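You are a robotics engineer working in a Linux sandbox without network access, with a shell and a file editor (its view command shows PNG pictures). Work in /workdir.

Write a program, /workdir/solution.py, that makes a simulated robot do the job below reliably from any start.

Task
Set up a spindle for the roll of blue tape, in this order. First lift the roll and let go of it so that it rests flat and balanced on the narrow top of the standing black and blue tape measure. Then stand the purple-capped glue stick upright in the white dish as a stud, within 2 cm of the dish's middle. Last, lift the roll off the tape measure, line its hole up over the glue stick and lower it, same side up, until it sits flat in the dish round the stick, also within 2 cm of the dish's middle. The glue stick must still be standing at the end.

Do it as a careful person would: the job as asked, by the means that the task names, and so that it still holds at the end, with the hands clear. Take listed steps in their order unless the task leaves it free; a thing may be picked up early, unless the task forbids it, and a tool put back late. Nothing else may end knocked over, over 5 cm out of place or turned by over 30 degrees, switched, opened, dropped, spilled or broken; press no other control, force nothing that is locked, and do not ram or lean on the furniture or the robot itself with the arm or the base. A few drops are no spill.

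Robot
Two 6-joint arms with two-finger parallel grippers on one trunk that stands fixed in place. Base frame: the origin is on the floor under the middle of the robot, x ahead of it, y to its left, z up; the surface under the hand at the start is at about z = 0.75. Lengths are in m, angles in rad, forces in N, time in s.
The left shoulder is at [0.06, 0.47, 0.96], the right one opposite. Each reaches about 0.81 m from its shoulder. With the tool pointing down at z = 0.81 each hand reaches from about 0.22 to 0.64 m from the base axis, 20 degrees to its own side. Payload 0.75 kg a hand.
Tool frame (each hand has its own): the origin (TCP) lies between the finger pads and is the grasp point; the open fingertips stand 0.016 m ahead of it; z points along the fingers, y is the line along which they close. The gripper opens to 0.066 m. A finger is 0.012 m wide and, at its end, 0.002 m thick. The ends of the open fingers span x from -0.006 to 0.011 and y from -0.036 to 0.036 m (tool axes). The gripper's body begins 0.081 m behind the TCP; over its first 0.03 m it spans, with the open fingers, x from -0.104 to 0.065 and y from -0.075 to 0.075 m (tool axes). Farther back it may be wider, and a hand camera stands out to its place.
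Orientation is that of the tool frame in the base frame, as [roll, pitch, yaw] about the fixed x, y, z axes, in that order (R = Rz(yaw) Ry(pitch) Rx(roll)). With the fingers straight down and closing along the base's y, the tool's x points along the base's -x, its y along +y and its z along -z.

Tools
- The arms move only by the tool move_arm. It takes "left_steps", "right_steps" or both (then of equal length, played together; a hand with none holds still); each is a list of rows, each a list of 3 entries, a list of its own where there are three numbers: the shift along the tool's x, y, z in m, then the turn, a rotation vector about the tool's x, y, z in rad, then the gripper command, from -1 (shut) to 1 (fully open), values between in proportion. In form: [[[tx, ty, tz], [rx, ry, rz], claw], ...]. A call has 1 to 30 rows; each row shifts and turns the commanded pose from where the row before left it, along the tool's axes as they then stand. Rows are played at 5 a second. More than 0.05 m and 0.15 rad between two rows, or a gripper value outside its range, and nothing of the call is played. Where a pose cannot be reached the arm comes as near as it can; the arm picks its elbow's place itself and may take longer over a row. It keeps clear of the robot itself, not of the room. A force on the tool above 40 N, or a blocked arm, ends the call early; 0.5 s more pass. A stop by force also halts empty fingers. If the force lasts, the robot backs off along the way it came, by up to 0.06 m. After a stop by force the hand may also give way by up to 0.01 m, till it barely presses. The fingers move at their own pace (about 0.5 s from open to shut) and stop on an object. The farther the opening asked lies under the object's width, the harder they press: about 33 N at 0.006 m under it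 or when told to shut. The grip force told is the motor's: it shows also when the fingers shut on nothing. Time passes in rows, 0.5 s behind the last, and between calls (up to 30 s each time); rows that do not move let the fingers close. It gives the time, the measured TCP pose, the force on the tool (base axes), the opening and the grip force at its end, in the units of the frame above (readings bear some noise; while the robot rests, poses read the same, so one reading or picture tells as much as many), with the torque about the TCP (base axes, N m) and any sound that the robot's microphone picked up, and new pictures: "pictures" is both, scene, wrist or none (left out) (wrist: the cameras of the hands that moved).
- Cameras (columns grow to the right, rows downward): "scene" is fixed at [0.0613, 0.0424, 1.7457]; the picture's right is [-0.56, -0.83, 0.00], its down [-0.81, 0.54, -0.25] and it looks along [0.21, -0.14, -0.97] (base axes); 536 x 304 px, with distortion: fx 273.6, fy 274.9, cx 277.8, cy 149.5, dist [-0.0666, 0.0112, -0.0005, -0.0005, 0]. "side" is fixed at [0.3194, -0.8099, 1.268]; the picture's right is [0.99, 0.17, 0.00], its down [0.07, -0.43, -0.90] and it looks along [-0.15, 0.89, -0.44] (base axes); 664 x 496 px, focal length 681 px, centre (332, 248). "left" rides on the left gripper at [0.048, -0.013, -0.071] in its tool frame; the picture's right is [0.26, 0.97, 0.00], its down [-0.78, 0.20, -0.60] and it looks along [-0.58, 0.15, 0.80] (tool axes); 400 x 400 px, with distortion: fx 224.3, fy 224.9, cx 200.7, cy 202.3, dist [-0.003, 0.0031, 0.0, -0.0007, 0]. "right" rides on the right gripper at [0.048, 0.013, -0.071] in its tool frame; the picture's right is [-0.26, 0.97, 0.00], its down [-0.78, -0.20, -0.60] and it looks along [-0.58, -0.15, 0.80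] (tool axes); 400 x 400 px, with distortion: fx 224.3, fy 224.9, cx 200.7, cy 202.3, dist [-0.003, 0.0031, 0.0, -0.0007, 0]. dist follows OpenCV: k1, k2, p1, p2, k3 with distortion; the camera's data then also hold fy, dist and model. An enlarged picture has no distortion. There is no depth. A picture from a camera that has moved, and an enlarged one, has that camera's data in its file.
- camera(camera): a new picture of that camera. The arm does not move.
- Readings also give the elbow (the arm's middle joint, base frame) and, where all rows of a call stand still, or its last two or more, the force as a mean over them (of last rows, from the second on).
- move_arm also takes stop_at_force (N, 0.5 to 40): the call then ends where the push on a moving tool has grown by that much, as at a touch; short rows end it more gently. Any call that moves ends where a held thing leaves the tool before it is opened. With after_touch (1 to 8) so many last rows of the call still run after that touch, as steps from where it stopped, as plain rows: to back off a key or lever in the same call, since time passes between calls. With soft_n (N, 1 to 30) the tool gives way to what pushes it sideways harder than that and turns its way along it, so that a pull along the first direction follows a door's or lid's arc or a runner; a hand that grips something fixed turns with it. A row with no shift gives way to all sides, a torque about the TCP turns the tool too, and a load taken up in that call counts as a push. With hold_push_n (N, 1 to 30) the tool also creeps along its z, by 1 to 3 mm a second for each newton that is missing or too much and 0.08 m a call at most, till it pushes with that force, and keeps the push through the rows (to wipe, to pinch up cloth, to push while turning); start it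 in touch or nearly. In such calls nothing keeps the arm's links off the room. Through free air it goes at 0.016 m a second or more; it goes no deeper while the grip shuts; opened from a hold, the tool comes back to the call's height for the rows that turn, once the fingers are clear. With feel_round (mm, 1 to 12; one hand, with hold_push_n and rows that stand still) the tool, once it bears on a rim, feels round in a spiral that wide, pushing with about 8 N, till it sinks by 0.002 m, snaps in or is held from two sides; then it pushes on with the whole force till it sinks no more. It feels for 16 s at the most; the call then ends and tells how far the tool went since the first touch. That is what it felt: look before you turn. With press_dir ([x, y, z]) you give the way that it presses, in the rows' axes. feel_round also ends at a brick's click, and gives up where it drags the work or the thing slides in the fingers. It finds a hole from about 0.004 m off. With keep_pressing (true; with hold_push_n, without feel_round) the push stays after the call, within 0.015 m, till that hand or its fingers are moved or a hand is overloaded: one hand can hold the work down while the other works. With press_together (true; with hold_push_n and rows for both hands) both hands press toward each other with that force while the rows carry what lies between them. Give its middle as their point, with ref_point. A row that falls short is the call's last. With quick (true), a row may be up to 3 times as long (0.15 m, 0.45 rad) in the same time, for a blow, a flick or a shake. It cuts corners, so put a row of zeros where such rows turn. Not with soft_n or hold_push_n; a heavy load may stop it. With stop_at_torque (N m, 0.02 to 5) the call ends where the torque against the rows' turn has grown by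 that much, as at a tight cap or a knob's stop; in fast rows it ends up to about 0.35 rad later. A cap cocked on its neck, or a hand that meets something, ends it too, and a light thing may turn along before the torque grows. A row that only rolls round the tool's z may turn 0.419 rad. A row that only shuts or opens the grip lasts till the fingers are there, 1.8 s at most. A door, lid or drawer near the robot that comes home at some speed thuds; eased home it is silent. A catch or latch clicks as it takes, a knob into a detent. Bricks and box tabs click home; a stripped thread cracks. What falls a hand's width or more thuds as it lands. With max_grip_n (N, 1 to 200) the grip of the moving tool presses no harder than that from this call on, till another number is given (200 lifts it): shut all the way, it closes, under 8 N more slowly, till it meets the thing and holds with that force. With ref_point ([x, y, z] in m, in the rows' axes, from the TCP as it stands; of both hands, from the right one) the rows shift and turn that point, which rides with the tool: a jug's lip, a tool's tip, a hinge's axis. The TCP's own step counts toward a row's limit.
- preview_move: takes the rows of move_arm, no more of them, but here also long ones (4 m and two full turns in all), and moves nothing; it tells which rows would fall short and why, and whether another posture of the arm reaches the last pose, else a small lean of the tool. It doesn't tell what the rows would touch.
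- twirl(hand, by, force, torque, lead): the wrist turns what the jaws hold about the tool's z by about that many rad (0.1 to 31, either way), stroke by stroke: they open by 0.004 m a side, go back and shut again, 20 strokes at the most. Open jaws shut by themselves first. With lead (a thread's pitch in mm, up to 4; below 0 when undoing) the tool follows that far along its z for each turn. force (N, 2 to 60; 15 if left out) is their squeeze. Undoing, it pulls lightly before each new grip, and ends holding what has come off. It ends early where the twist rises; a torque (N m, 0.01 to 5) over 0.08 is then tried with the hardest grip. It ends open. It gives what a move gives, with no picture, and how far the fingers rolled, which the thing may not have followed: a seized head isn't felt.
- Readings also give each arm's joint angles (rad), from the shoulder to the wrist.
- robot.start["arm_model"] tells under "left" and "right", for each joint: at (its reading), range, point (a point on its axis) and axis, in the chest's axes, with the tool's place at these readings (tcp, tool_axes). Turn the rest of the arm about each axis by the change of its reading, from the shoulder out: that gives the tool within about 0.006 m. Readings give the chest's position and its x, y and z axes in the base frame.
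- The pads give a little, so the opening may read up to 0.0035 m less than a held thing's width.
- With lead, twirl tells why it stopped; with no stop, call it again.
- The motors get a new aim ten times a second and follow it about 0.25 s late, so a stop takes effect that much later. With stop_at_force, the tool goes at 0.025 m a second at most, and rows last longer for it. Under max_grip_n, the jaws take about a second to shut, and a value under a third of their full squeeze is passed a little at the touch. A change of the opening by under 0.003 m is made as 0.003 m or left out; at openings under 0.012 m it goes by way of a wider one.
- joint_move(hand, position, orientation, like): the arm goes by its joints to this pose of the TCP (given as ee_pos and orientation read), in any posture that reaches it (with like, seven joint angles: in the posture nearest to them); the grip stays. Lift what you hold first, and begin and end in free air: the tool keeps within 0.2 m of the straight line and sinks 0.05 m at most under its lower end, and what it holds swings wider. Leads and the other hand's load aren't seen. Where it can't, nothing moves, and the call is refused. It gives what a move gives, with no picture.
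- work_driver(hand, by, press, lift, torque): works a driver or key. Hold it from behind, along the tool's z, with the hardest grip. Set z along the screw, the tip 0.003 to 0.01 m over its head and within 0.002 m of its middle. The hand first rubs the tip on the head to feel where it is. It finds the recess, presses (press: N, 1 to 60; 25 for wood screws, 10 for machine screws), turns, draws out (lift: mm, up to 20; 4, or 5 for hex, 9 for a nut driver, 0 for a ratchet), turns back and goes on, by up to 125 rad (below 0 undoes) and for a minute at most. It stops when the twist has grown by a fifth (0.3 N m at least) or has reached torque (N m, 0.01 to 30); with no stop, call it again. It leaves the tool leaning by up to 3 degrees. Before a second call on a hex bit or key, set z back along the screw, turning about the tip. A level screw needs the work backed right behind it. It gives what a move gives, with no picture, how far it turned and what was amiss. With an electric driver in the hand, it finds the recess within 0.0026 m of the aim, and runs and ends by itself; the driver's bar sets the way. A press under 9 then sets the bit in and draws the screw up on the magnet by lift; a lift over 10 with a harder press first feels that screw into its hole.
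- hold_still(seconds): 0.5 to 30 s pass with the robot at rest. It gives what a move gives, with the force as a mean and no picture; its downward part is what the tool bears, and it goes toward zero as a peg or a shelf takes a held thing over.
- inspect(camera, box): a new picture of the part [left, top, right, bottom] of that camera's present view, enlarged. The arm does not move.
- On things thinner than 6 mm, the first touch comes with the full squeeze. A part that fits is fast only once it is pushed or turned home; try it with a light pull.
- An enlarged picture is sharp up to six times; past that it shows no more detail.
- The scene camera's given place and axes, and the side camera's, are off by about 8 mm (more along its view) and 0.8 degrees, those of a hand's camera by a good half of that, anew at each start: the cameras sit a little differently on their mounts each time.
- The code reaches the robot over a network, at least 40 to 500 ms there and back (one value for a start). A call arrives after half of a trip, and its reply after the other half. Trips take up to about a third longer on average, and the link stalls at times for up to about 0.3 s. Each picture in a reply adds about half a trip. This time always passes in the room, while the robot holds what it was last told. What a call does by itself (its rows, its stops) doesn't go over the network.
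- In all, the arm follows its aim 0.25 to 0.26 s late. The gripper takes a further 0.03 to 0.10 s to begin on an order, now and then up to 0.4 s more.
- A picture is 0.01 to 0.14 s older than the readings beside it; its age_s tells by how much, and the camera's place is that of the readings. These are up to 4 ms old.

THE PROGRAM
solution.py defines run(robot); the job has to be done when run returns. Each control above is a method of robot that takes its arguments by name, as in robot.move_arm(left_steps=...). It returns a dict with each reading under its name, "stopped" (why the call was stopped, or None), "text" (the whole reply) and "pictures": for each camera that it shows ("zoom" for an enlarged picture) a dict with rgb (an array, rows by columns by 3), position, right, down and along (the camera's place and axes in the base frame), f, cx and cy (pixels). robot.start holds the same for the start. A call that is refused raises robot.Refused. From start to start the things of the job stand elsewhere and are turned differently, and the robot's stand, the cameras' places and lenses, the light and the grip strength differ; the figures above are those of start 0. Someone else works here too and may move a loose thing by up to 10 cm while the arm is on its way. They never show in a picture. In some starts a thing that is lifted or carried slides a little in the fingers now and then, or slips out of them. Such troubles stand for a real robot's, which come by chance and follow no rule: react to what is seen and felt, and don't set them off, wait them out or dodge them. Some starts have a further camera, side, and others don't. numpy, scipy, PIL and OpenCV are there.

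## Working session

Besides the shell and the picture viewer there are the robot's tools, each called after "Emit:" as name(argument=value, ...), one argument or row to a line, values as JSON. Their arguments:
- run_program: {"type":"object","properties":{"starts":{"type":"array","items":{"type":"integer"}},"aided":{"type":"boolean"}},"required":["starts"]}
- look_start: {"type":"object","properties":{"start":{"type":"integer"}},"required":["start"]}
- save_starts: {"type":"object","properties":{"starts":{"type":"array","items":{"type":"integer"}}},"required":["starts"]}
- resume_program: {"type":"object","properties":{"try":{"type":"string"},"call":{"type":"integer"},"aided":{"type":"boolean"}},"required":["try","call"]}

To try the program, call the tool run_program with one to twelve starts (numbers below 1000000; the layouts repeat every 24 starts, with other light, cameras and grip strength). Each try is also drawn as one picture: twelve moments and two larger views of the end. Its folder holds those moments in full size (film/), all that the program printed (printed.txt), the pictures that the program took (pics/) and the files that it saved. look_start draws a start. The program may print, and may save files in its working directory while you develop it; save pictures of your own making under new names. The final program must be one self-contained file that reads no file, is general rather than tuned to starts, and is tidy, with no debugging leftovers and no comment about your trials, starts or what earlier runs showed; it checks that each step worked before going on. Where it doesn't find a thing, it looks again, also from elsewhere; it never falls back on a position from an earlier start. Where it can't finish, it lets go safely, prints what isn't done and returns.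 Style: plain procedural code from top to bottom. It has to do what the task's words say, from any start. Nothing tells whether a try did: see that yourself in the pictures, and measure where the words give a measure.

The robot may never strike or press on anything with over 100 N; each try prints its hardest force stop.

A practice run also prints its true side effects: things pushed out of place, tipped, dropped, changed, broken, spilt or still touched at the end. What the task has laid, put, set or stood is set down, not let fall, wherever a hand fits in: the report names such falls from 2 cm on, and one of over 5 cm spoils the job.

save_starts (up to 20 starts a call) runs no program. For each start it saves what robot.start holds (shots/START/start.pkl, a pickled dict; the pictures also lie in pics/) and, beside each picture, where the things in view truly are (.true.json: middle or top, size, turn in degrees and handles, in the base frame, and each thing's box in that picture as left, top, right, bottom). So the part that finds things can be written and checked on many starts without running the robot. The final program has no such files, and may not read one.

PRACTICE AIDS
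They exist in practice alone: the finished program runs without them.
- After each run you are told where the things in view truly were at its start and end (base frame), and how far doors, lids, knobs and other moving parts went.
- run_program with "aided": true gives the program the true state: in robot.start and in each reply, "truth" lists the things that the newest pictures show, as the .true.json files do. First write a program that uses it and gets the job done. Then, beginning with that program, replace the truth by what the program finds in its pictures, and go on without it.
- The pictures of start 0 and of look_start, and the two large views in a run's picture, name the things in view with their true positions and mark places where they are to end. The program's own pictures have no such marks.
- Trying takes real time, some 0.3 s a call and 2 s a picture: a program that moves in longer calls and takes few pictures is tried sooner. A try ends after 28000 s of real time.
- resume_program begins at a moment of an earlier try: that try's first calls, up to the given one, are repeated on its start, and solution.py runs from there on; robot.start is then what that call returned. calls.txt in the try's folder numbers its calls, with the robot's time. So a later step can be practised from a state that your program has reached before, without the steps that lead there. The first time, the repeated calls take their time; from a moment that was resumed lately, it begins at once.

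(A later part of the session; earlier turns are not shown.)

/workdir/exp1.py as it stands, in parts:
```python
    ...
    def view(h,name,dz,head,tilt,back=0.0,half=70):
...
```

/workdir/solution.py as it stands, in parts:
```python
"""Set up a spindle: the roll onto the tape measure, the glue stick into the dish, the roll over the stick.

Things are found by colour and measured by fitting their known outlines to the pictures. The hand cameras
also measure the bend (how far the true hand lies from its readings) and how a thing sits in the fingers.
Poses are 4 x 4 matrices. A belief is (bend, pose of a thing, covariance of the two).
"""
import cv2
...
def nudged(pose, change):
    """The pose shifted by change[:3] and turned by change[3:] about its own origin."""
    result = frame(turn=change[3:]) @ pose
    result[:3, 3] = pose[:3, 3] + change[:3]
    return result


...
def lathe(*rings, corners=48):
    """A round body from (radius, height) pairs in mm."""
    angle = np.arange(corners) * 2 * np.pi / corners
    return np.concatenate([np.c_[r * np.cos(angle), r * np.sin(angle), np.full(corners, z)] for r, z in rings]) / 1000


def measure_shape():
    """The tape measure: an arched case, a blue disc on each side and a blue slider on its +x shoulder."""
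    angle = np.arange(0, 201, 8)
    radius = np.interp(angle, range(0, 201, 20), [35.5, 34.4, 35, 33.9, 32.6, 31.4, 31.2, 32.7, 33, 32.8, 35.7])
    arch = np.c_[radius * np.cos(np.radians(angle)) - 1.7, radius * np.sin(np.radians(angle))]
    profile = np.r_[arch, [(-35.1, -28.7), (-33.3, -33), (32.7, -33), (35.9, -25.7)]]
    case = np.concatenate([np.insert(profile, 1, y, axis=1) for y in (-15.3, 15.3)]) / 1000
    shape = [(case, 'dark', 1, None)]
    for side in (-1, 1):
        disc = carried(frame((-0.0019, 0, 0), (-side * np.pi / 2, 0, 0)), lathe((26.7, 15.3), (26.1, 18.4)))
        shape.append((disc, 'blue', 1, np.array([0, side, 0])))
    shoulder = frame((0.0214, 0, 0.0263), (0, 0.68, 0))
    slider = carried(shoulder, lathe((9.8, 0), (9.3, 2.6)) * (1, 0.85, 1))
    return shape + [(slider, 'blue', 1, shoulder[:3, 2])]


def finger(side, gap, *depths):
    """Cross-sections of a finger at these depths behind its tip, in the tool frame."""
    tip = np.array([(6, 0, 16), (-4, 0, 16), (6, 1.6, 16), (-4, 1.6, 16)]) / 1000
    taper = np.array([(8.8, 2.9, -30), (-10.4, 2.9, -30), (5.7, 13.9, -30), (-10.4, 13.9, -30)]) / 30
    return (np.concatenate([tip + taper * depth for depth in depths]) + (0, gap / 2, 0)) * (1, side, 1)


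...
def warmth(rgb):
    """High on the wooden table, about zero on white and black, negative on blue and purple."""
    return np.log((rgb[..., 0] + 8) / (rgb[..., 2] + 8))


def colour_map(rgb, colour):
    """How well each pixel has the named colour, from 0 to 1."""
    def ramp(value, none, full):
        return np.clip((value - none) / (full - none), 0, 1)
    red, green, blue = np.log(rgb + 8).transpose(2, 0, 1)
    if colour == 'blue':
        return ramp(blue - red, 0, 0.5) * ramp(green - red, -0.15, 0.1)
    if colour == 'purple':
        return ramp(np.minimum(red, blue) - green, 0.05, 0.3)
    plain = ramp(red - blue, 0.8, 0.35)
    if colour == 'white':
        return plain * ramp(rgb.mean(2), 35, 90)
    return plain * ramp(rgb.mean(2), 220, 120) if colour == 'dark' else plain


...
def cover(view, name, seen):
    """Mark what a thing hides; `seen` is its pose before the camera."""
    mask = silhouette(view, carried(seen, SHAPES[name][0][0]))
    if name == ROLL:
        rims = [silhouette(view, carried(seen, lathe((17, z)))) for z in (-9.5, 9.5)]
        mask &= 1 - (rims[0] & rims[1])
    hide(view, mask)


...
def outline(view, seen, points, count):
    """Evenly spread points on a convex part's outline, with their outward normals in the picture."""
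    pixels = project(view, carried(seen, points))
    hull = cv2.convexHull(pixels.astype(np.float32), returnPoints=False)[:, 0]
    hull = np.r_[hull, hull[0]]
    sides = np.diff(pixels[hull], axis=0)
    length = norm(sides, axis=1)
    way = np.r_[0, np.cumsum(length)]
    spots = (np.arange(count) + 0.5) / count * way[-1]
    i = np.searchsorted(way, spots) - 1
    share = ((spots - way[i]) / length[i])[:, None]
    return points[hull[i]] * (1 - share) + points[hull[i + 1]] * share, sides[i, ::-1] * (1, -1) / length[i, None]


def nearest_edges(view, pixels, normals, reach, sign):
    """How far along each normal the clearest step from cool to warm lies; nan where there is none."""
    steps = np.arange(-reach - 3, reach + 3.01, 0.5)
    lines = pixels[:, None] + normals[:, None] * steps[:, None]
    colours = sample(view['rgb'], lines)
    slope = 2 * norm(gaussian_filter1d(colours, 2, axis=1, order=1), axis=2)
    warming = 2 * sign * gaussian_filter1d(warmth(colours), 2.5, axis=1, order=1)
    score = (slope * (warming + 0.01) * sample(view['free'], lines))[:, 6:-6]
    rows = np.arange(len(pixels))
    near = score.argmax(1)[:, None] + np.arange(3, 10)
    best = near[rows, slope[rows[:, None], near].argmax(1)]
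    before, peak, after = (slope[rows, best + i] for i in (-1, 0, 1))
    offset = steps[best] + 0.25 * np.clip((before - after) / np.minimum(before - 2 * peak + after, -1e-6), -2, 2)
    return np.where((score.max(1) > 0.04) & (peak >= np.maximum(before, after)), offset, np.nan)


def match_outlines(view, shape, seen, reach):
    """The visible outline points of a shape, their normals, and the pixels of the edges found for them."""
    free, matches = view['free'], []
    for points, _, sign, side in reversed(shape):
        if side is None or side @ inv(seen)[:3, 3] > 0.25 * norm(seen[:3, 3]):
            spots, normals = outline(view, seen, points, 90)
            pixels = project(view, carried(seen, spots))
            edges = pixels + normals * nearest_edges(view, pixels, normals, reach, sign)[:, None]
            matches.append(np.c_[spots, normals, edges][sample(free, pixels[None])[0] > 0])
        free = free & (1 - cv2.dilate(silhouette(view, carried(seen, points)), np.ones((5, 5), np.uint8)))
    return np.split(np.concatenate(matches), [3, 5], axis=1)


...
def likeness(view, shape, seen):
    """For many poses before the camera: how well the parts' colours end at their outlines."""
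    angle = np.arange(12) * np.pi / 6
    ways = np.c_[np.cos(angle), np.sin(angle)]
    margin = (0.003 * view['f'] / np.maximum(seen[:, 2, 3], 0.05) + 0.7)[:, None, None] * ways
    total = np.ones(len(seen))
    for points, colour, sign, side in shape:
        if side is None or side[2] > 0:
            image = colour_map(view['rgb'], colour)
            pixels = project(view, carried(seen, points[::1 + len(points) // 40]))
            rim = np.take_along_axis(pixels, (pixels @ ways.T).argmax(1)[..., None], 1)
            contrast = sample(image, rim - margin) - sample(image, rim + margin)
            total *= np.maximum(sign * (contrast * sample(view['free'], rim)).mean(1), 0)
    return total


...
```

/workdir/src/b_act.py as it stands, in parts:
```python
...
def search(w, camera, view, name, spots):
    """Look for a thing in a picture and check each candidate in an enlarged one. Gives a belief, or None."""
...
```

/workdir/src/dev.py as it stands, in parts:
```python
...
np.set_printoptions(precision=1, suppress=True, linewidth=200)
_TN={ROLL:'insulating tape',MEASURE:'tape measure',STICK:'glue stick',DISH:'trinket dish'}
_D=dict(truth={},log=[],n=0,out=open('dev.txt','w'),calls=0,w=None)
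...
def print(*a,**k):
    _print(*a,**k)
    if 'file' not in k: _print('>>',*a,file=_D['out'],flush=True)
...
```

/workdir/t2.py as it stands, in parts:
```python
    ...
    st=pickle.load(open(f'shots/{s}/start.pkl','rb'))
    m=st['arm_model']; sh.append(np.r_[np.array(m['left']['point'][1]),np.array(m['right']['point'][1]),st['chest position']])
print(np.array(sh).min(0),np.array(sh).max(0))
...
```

View /workdir/v/a.png

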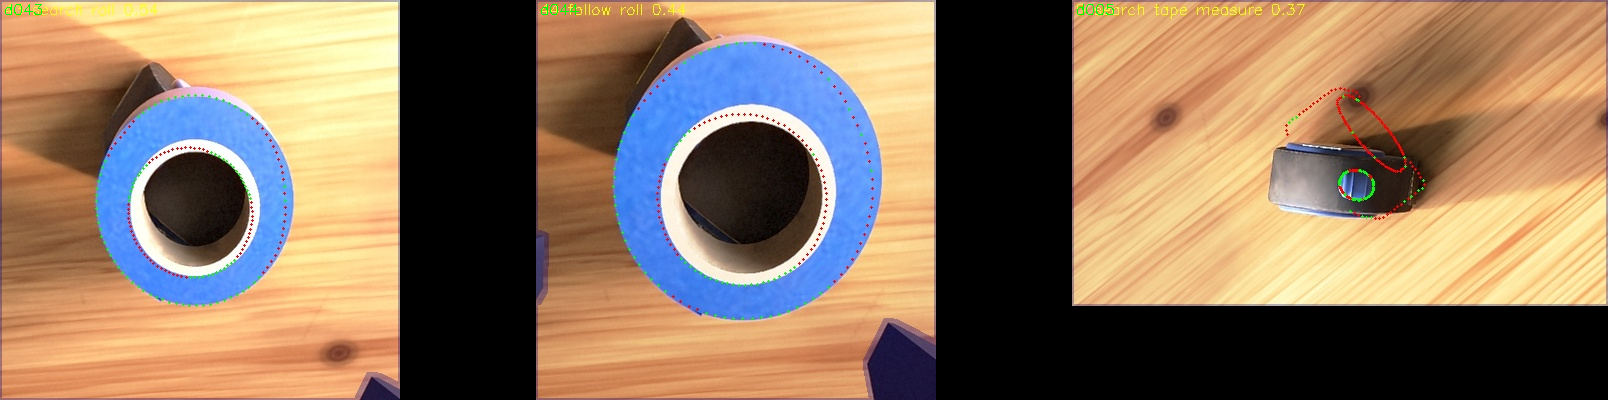

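```bash
cd /workdir && cat > src/a_see.py <<'E'
"""Set up a spindle: the roll onto the tape measure, the glue stick into the dish, the roll over the stick.

Things are found by colour and measured by fitting their known outlines to the pictures. The hand cameras
also measure the bend (how far the true hand lies from its readings) and how a thing sits in the fingers.
Poses are 4 x 4 matrices. A belief is (bend, pose of a thing, covariance of the two).
"""
import cv2
import numpy as np
from scipy.ndimage import gaussian_filter1d
from scipy.spatial.distance import cdist
from scipy.spatial.transform import Rotation

ROLL, MEASURE, STICK, DISH = 'roll', 'tape measure', 'glue stick', 'dish'
TABLE = 0.75
DISH_FLOOR = TABLE + 0.0075
MEASURE_TOP = TABLE + 0.0665
HALF_HEIGHT = {ROLL: 0.0095, MEASURE: 0.033, STICK: 0.0485, DISH: 0.012}
WIDTH = {ROLL: 0.061, STICK: 0.024}
SHOULDER = {'left': np.array([0.06, 0.47, 0.96]), 'right': np.array([0.06, -0.47, 0.96])}
GOOD_FIT = 0.55
UP = np.array([0.0, 0.0, 1.0])
EYE = np.eye(4)
inv, norm = np.linalg.inv, np.linalg.norm


# ---------------------------------------------------------------- geometry

def frame(position=(0, 0, 0), turn=(0, 0, 0)):
    pose = np.zeros(np.shape(turn)[:-1] + (4, 4)) + EYE
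    pose[..., :3, :3] = Rotation.from_rotvec(turn).as_matrix()
    pose[..., :3, 3] = position
    return pose


def nudged(pose, change):
    """The pose shifted by change[:3] and turned by change[3:] about its own origin."""
    result = frame(turn=change[..., 3:]) @ pose
    result[..., :3, 3] = pose[:3, 3] + change[..., :3]
    return result


def raised(pose, height):
    return frame(height * UP) @ pose


def carried(pose, points):
    return points @ pose[..., :3, :3].swapaxes(-1, -2) + pose[..., None, :3, 3]


def tilt(pose):
    return np.degrees(np.arccos(np.clip(pose[2, 2], -1, 1)))


def apart(a, b):
    return norm(a[:2, 3] - b[:2, 3])


def grid(*axes):
    return np.stack(np.meshgrid(*axes, indexing='ij'), -1).reshape(-1, len(axes))


def spread(bend=(0, 0), shift=(0, 0, 0), turn=(0, 0, 0)):
    """A belief's covariance from the bend's shift and turn and the thing's shifts and turns (mm and degrees)."""
    deviation = np.r_[np.repeat(bend, 3), shift, turn] * np.tile(np.repeat([0.001, np.pi / 180], 3), 2)
    return np.diag(deviation ** 2 + 1e-12)


# ---------------------------------------------------------------- shapes
# A shape lists convex parts from back to front: (corner points, colour, sign, side). The sign is 1 where the
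# colour lies inside the part's outline, -1 where it lies outside, and 0 for a part that only hides others.
# A part with a side shows only from that direction; a part with no colour is left out of the search.

def lathe(*rings, corners=48):
    """A round body from (radius, height) pairs in mm."""
    angle = np.arange(corners) * 2 * np.pi / corners
    return np.concatenate([np.c_[r * np.cos(angle), r * np.sin(angle), np.full(corners, z)] for r, z in rings]) / 1000


def measure_shape():
    """The tape measure: an arched case, a blue disc on each side and a blue slider on its +x shoulder."""
    angle = np.arange(0, 201, 8)
    radius = np.interp(angle, range(0, 201, 20), [35.5, 34.4, 35, 33.9, 32.6, 31.4, 31.2, 32.7, 33, 32.8, 35.7])
    arch = np.c_[radius * np.cos(np.radians(angle)) - 1.7, radius * np.sin(np.radians(angle))]
    profile = np.r_[arch, [(-35.1, -28.7), (-33.3, -33), (32.7, -33), (35.9, -25.7)]]
    case = np.concatenate([np.insert(profile, 1, y, axis=1) for y in (-15.3, 15.3)]) / 1000
    shape = [(case, 'dark', 1, None)]
    for side in (-1, 1):
        disc = carried(frame((-0.0019, 0, 0), (-side * np.pi / 2, 0, 0)), lathe((26.7, 15.3), (26.1, 18.4)))
        shape.append((disc, None, 1, np.array([0, side, 0])))
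    oval = 1000 * lathe((1, 0), corners=24)
    oval = np.sign(oval) * abs(oval) ** 0.7
    slider = np.r_[oval * (9.2, 7.1, 0), oval * (8.7, 8, 0) + 2.6 * UP] / 1000
    shoulder = frame((0.0214, 0, 0.0263), (0, 0.68, 0))
    return shape + [(carried(shoulder, slider), 'blue', 1, shoulder[:3, 2])]


def finger(side, gap, *depths):
    """Cross-sections of a finger at these depths behind its tip, in the tool frame."""
    tip = np.array([(6, 0, 16), (-4, 0, 16), (6, 1.6, 16), (-4, 1.6, 16)]) / 1000
    taper = np.array([(8.8, 2.9, -30), (-10.4, 2.9, -30), (5.7, 13.9, -30), (-10.4, 13.9, -30)]) / 30
    return (np.concatenate([tip + taper * depth for depth in depths]) + (0, gap / 2, 0)) * (1, side, 1)


CAP = ((8.9, 48.5), (11.4, 47), (12.4, 45.2), (12.5, 42), (12.4, 10.2))
SHAPES = {
    ROLL: [(lathe((31, -9.5), (31, 9.5)), None, 1, None), (lathe((31, 9.5)), 'blue', 1, None),
           (lathe((20.4, 9.5)), 'blue', -1, None)],
    MEASURE: measure_shape(),
    STICK: [(lathe(*CAP, (12.45, -48.5)), None, 0, None), (lathe(*CAP), 'purple', 1, None)],
    DISH: [(lathe((54.2, 12), (55, 10.7), (53.8, 9.1), (41.8, -5), (35, -12)), 'white', 1, None)],
}


def body(name, pose):
    return carried(pose, SHAPES[name][0][0])


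# ---------------------------------------------------------------- pictures
# A view is a picture with its camera at base @ bend @ mount, and a mask of the pixels that nothing known hides.

def project(view, points):
    return view['f'] * points[..., :2] / np.maximum(points[..., 2:], 0.005) + (view['cx'] - 0.5, view['cy'] - 0.5)


def sample(image, pixels):
    pixels = pixels.astype(np.float32)
    return cv2.remap(image, pixels[..., 0], pixels[..., 1], cv2.INTER_LINEAR)


def warmth(rgb):
    """High on the wooden table, about zero on white and black, negative on blue and purple."""
    return np.log((rgb[..., 0] + 8) / (rgb[..., 2] + 8))


def colour_map(rgb, colour):
    """How well each pixel has the named colour, from 0 to 1."""
    def ramp(value, none, full):
        return np.clip((value - none) / (full - none), 0, 1)

    red, green, blue = np.log(rgb + 8).transpose(2, 0, 1)
    if colour == 'blue':
        return ramp(blue - red, 0, 0.5) * ramp(green - red, -0.15, 0.1)
    if colour == 'purple':
        return ramp(np.minimum(red, blue) - green, 0.05, 0.3)
    shade = ramp(rgb.mean(2), 35, 90) if colour == 'white' else ramp(rgb.mean(2), 220, 120)
    return ramp(red - blue, 0.8, 0.35) * shade


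def camera_pose(picture):
    axes = np.column_stack([picture['right'], picture['down'], picture['along']])
    return frame(picture['position'], Rotation.from_matrix(axes).as_rotvec())


def to_camera(view, bend):
    return inv(view['base'] @ bend @ view['mount'])


def silhouette(view, points):
    hull = cv2.convexHull(np.round(project(view, points)).astype(np.int32))
    return cv2.fillConvexPoly(np.zeros_like(view['free']), hull, 1)


def without(free, mask, margin):
    return free & (1 - cv2.dilate(mask, np.ones((2 * margin + 1,) * 2, np.uint8)))


def cover(view, name, seen):
    """Mark what a thing hides; `seen` is its pose before the camera."""
    mask = silhouette(view, body(name, seen))
    if name == ROLL:
        rims = [silhouette(view, carried(seen, lathe((17, z)))) for z in (-9.5, 9.5)]
        mask &= 1 - (rims[0] & rims[1])
    view['free'] = without(view['free'], mask, 4)


# ---------------------------------------------------------------- finding and measuring

def likeness(view, shape, seen):
    """For many poses before the camera: how well the parts' colours end at their outlines."""
    angle = np.arange(12) * np.pi / 6
    ways = np.c_[np.cos(angle), np.sin(angle)]
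    margin = (0.003 * view['f'] / np.maximum(seen[:, 2, 3], 0.05) + 0.7)[:, None, None] * ways
    total = np.ones(len(seen))
    for points, colour, sign, _ in shape:
        if colour:
            image = colour_map(view['rgb'], colour)
            pixels = project(view, carried(seen, points[::1 + len(points) // 40]))
            rim = np.take_along_axis(pixels, (pixels @ ways.T).argmax(1)[..., None], 1)
            contrast = sample(image, rim - margin) - sample(image, rim + margin)
            total *= np.maximum(sign * (contrast * sample(view['free'], rim)).mean(1), 0)
    return total


def candidates(view, bend, shape, rests, spots):
    """The three likeliest poses of a shape that lies in one of the given ways at one of the given spots."""
    points, colour = shape[-1][:2]
    world = to_camera(view, bend)
    size = norm(points.std(0)) * view['f'] / max(world[2] @ (*spots.mean(0), TABLE, 1), 0.1)
    hint = cv2.GaussianBlur(colour_map(view['rgb'], colour) * view['free'], (0, 0), 0.7 * size)
    poses, scores = [], []
    for rest in rests:
        trial = np.repeat(rest[None], len(spots), 0)
        trial[:, :2, 3] = spots
        trial = trial[sample(hint, project(view, carried(world @ trial, points.mean(0)[None])))[:, 0] > 0.08]
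        if len(trial):
            poses.extend(trial)
            scores.extend(likeness(view, shape, world @ trial))
    best = []
    for i in np.argsort(scores)[::-1]:
        if len(best) == 3 or scores[i] < 0.03:
            break
        if all(apart(poses[i], pose) > 0.015 for pose in best):
            best.append(poses[i])
    return best


def outline(view, seen, points, spacing):
    """Evenly spread points on a convex part's outline, with their outward normals in the picture."""
    pixels = project(view, carried(seen, points))
    hull = cv2.convexHull(pixels.astype(np.float32), returnPoints=False)[:, 0]
    hull = np.r_[hull, hull[0]]
    sides = np.diff(pixels[hull], axis=0)
    length = norm(sides, axis=1) + 1e-9
    way = np.r_[0, np.cumsum(length)]
    spots = np.linspace(0, way[-1], int(np.clip(way[-1] / spacing, 12, 300)), endpoint=False)
    i = np.searchsorted(way, spots, 'right') - 1
    share = ((spots - way[i]) / length[i])[:, None]
    return points[hull[i]] * (1 - share) + points[hull[i + 1]] * share, sides[i, ::-1] * (1, -1) / length[i, None]


def edge_offsets(view, pixels, normals, reach, sign):
    """How far along each normal the clearest step from cool to warm lies; nan where there is none."""
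    steps = np.arange(-reach - 3, reach + 3.01, 0.5)
    lines = pixels[:, None] + normals[:, None] * steps[:, None]
    colours = sample(view['rgb'], lines)
    slope = 2 * norm(gaussian_filter1d(colours, 2, axis=1, order=1), axis=2)
    warming = 2 * sign * gaussian_filter1d(warmth(colours), 2.5, axis=1, order=1)
    score = (np.sqrt(slope) * warming * sample(view['free'], lines) / (1 + (steps / reach) ** 2))[:, 6:-6]
    rows = np.arange(len(pixels))
    near = score.argmax(1)[:, None] + np.arange(3, 10)
    best = near[rows, slope[rows[:, None], near].argmax(1)]
    before, peak, after = (slope[rows, best + i] for i in (-1, 0, 1))
    offset = steps[best] + 0.25 * (before - after) / np.minimum(before - 2 * peak + after, -1e-6)
    return np.where((score.max(1) > 0.02) & (peak >= np.maximum(before, after)), offset, np.nan)


def match_outlines(view, shape, seen, reach, spacing):
    """The visible outline points of a shape, their normals, and the pixels of the edges found for them."""
    free, matches = view['free'], [np.zeros((0, 7))]
    for points, _, sign, side in reversed(shape):
        if sign and (side is None or side @ inv(seen)[:3, 3] > 0.25 * norm(seen[:3, 3])):
            spots, normals = outline(view, seen, points, spacing)
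            pixels = project(view, carried(seen, spots))
            edges = pixels + normals * edge_offsets(view, pixels, normals, reach, sign)[:, None]
            matches.append(np.c_[spots, normals, edges][sample(free, pixels[None])[0] > 0])
        free = without(free, silhouette(view, carried(seen, points)), 2)
    return np.split(np.concatenate(matches), [3, 5], axis=1)


def fit(view, shape, belief):
    """Update a belief from a picture. Also gives the share of the visible outline that lies on edges."""
    bend, pose, covariance = belief
    prior = inv(covariance)

    def seen(change):
        return to_camera(view, nudged(bend, change[..., :6])) @ nudged(pose, change[..., 6:])

    def refine(change, reach):
        mm = 0.001 * view['f'] / max(seen(change)[2, 3], 0.05)
        for width in np.maximum(reach * mm * np.array([1, 0.8, 0.5, 0.3, 0.2, 0.1]), 3):
            spots, normals, edges = match_outlines(view, shape, seen(change), width, 1.5 * mm)
            visible, found = len(spots), ~np.isnan(edges[:, 0])
            if found.sum() < 12:
                return belief, 0.0
            for _ in range(3):
                trials = seen(change + 1e-6 * np.eye(13, 12, -1))
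                misses = ((project(view, carried(trials, spots)) - edges) * normals).sum(2)[:, found]
                miss, slopes = misses[0], (misses[1:] - misses[0]) / 1e-6
                weight = 1 / (1 + (4 * miss / width) ** 2) / (mm + 1) ** 2
                information = slopes * weight @ slopes.T + prior
                change = change - np.linalg.solve(information, slopes @ (weight * miss) + prior @ change)
        share = (abs(miss) < 0.3 * mm + 0.5).sum() / max(visible, 35)
        return (nudged(bend, change[:6]), nudged(pose, change[6:]), inv(information)), share

    guesses = np.random.default_rng(0).normal(size=(4000, 12)) @ np.linalg.cholesky(covariance).T
    likeliest = guesses[likeness(view, shape, seen(guesses)).argmax()]
    results = [refine(np.zeros(12), 1.5), refine(np.zeros(12), 6), refine(likeliest, 3)]
    return max(results, key=lambda result: result[1])
E
cat > t4.py <<'E'
import sys,pickle,time
exec(open('src/a_see.py').read())
np.set_printoptions(precision=1,suppress=True,linewidth=200)
L=pickle.load(open('runs/007_start5/fits.pkl','rb'))
for l in L:
    if l['name']=='other': continue
    v=dict(l['view'],rgb=l['view']['rgb'].astype(np.float32));b=l['prior']
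    t=time.time();r,q=fit(v,SHAPES[l['name']],b)
    rel=inv(v['base']@r[0])@r[1];r0=inv(v['base']@l['post'][0])@l['post'][1]
    print(l['k'],l['who'],l['name'],round(l['share'],2),'->',round(q,2),rel[:3,3]*1e3,np.degrees(rel[:2,2]),'was',r0[:3,3]*1e3,np.degrees(r0[:2,2]),round(time.time()-t,2))
E
python3 t4.py
```

```text
2 search roll 0.85 -> 0.87 [-134.3   84.2 1007.7] [ 0.1 -2.7] was [-134.6   84.3 1009.3] [ 0.2 -2.7] 0.09
3 search glue stick 0.92 -> 0.92 [ 126.  -108.3  978.5] [-0.1 -2.6] was [ 126.2 -108.3  978.9] [-0.3 -2.7] 0.04
4 search dish 0.98 -> 1.0 [-191.4 -116.7 1029.2] [-0.2 -2.6] was [-191.  -116.4 1026.8] [-0.2 -2.8] 0.05
5 search tape measure 0.37 -> 0.33 [-363.7   46.8  983.7] [ 0.  -2.6] was [-357.4   39.6  983. ] [ 0.2 -2.5] 0.06
6 search tape measure 0.51 -> 0.38 [-367.2   60.9  985.7] [-0.  -2.7] was [-365.6   65.8  985.8] [-0.1 -2.6] 0.06
7 search roll 0.75 -> 0.98 [ -0.8   2.1 136.8] [-0.3  2.3] was [ -1.6   2.4 138.7] [1.2 1.1] 0.07
8 follow roll 0.98 -> 0.99 [-1.8  0.4 57.7] [-1.2  1.3] was [-1.8  0.4 57.7] [-1.   1.3] 0.07
9 follow roll 0.98 -> 0.99 [-1.1 -0.6 39.8] [ 0.2 -0. ] was [-1.1 -0.6 39.8] [ 0.2 -0. ] 0.07
10 check_grasp roll 0.97 -> 0.99 [ 1.2 -0.  13.3] [-0.3  0.3] was [ 1.2  0.  13.3] [-0.3  0.3] 0.07
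11 check_grasp roll 0.97 -> 0.99 [ 1.1  0.  13.3] [0.2 0.1] was [ 1.1  0.  13.3] [0.3 0.2] 0.07
12 check_grasp roll 0.98 -> 0.98 [ 1.2  0.  13.3] [0.2 0.2] was [ 1.2  0.  13.3] [0.3 0.3] 0.07
13 search tape measure 0.72 -> 0.79 [  5.9  90.5 127.5] [-2.2 -1.1] was [  5.8  90.4 127.6] [-2.5 -1.4] 0.06
14 check_grasp roll 0.98 -> 0.98 [ 1.1  0.  13.3] [0.2 0.2] was [ 1.1  0.  13.3] [0.3 0.2] 0.07
15 follow tape measure 0.68 -> 0.78 [  3.8 -78.6 120.6] [1.2 0.4] was [  3.7 -78.1 119.9] [0.8 0.7] 0.07
16 check_grasp roll 0.96 -> 0.96 [ 1.1  0.  13.3] [0.2 0.2] was [ 1.1  0.1 13.3] [ 0.2 -0.6] 0.07
17 follow tape measure 0.36 -> 0.53 [ 1.9 -0.6 83.6] [0.2 0.3] was [ 1.8 -0.5 83.8] [0.3 0.3] 0.05
18 check_grasp roll 0.96 -> 0.97 [ 1.2  0.  13.3] [0.1 0.1] was [ 1.1  0.  13.3] [0.2 0.2] 0.07
19 follow tape measure 0.31 -> 0.66 [ 1.6 -0.8 69.2] [ 0.1 -0.3] was [ 1.5 -0.6 69.2] [ 0.1 -0.3] 0.05
20 put roll 0.95 -> 0.98 [ 0.5 -0.1 79.6] [-2.8  2.1] was [ 0.5 -0.1 79.6] [-2.6  2.2] 0.07
21 search glue stick 0.83 -> 0.77 [ -6.5   1.3 119.4] [ 0.1 -0.4] was [ -5.9   1.6 119.1] [-0.5 -0.7] 0.03
22 follow glue stick 0.82 -> 0.76 [  0.9   0.4 100.6] [-0.1  0.3] was [  1.    0.5 100.4] [-0.1  0.3] 0.03
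23 follow glue stick 0.82 -> 0.76 [ 1.4 -0.5 80.1] [ 0.1 -0.2] was [ 1.5 -0.4 79.9] [ 0.1 -0.2] 0.04
24 check_grasp glue stick 1.0 -> 0.98 [ 1.6 -0.1  8.1] [ 1.  -0.1] was [ 1.8 -0.   8.3] [ 0.1 -0.3] 0.04
25 check_grasp glue stick 1.0 -> 1.0 [ 1.8 -0.1  8.3] [-0.  -0.1] was [ 1.7 -0.   8.3] [ 0.2 -0.2] 0.04
26 check_grasp glue stick 0.95 -> 0.88 [ 1.8 -0.1  8.2] [ 0.1 -0.1] was [1.7 0.  8.2] [ 0.3 -0.3] 0.04
27 check_grasp glue stick 0.94 -> 0.88 [ 1.8 -0.1  8.1] [ 0.5 -0.1] was [1.7 0.  8.1] [ 0.4 -0.3] 0.04
28 put glue stick 0.79 -> 0.8 [  2.6   1.6 107.9] [-1.6 -0.8] was [  1.4   1.2 107.7] [ 0.3 -0.1] 0.04
29 search glue stick 0.88 -> 0.78 [  0.9  -9.  111.2] [0.  2.4] was [  0.4  -8.9 111.5] [0.5 2.3] 0.04
30 follow glue stick 0.94 -> 0.81 [  1.8  -0.1 101.8] [-0.1 -0.1] was [  1.7  -0.1 102. ] [-0.1 -0.2] 0.03
31 follow glue stick 0.9 -> 0.78 [ 4.  -1.4 87.6] [-1.1  0.1] was [ 3.8 -1.3 87.7] [-1.1  0. ] 0.04
32 check_grasp glue stick 1.0 -> 0.93 [-1.8 -0.7  8.6] [2.3 1.2] was [-1.4 -0.   9.1] [0.1 0.2] 0.04
33 check_grasp glue stick 0.98 -> 0.85 [-1.7  0.   8.9] [1.1 0.2] was [-1.5  0.1  9.2] [-0.   0.1] 0.04
34 check_grasp glue stick 0.7 -> 0.72 [-1.2  0.1  9.1] [-1.2 -0.5] was [-1.5  0.   9.1] [-0.2  0.1] 0.04
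35 search dish 0.95 -> 0.95 [ 15.4  38.9 196.4] [-1.1 -2.6] was [ 15.4  38.9 195.9] [-1.7 -1.5] 0.05
36 check_grasp glue stick 0.6 -> 0.57 [-1.7  0.1  9.3] [0.6 0.7] was [-2.1  0.5  8.2] [ 4.3 -0.9] 0.04
37 follow dish 0.82 -> 0.81 [ -5.4 -32.1 162.5] [0.5 0. ] was [ -5.4 -32.1 162.6] [0.7 0.2] 0.05
38 check_grasp glue stick 0.71 -> 0.72 [-2.2  0.4  8.1] [ 4.5 -0.9] was [-2.1  0.6  8.1] [ 4.4 -1.3] 0.04
39 follow dish 0.82 -> 0.81 [-7.4  1.3 88.1] [ 3.1 -1.3] was [-7.3  1.3 88.5] [ 3.  -0.9] 0.05
40 check_grasp glue stick 0.72 -> 0.84 [-2.1  0.5  8. ] [ 4.5 -1. ] was [-2.1  0.7  8.1] [ 4.4 -1.4] 0.04
41 follow dish 0.77 -> 0.83 [-4.5  1.3 69.3] [ 3.9 -1.8] was [-4.5  1.3 69.6] [ 3.9 -1.5] 0.05
42 put glue stick 0.76 -> 0.95 [ -2.2   0.7 100.4] [ 4.3 -0.7] was [ -5.4   1.7 100.4] [ 8.4 -2. ] 0.04
43 search roll 0.54 -> 0.97 [  3.1   1.4 127. ] [-4.   1.8] was [  0.4   1.4 133.5] [-6.8 -3.7] 0.07
44 follow roll 0.44 -> 0.57 [12.7  3.6 59.9] [-4.2 -2.2] was [10.8  2.9 62. ] [-5.6 -2.6] 0.07
```

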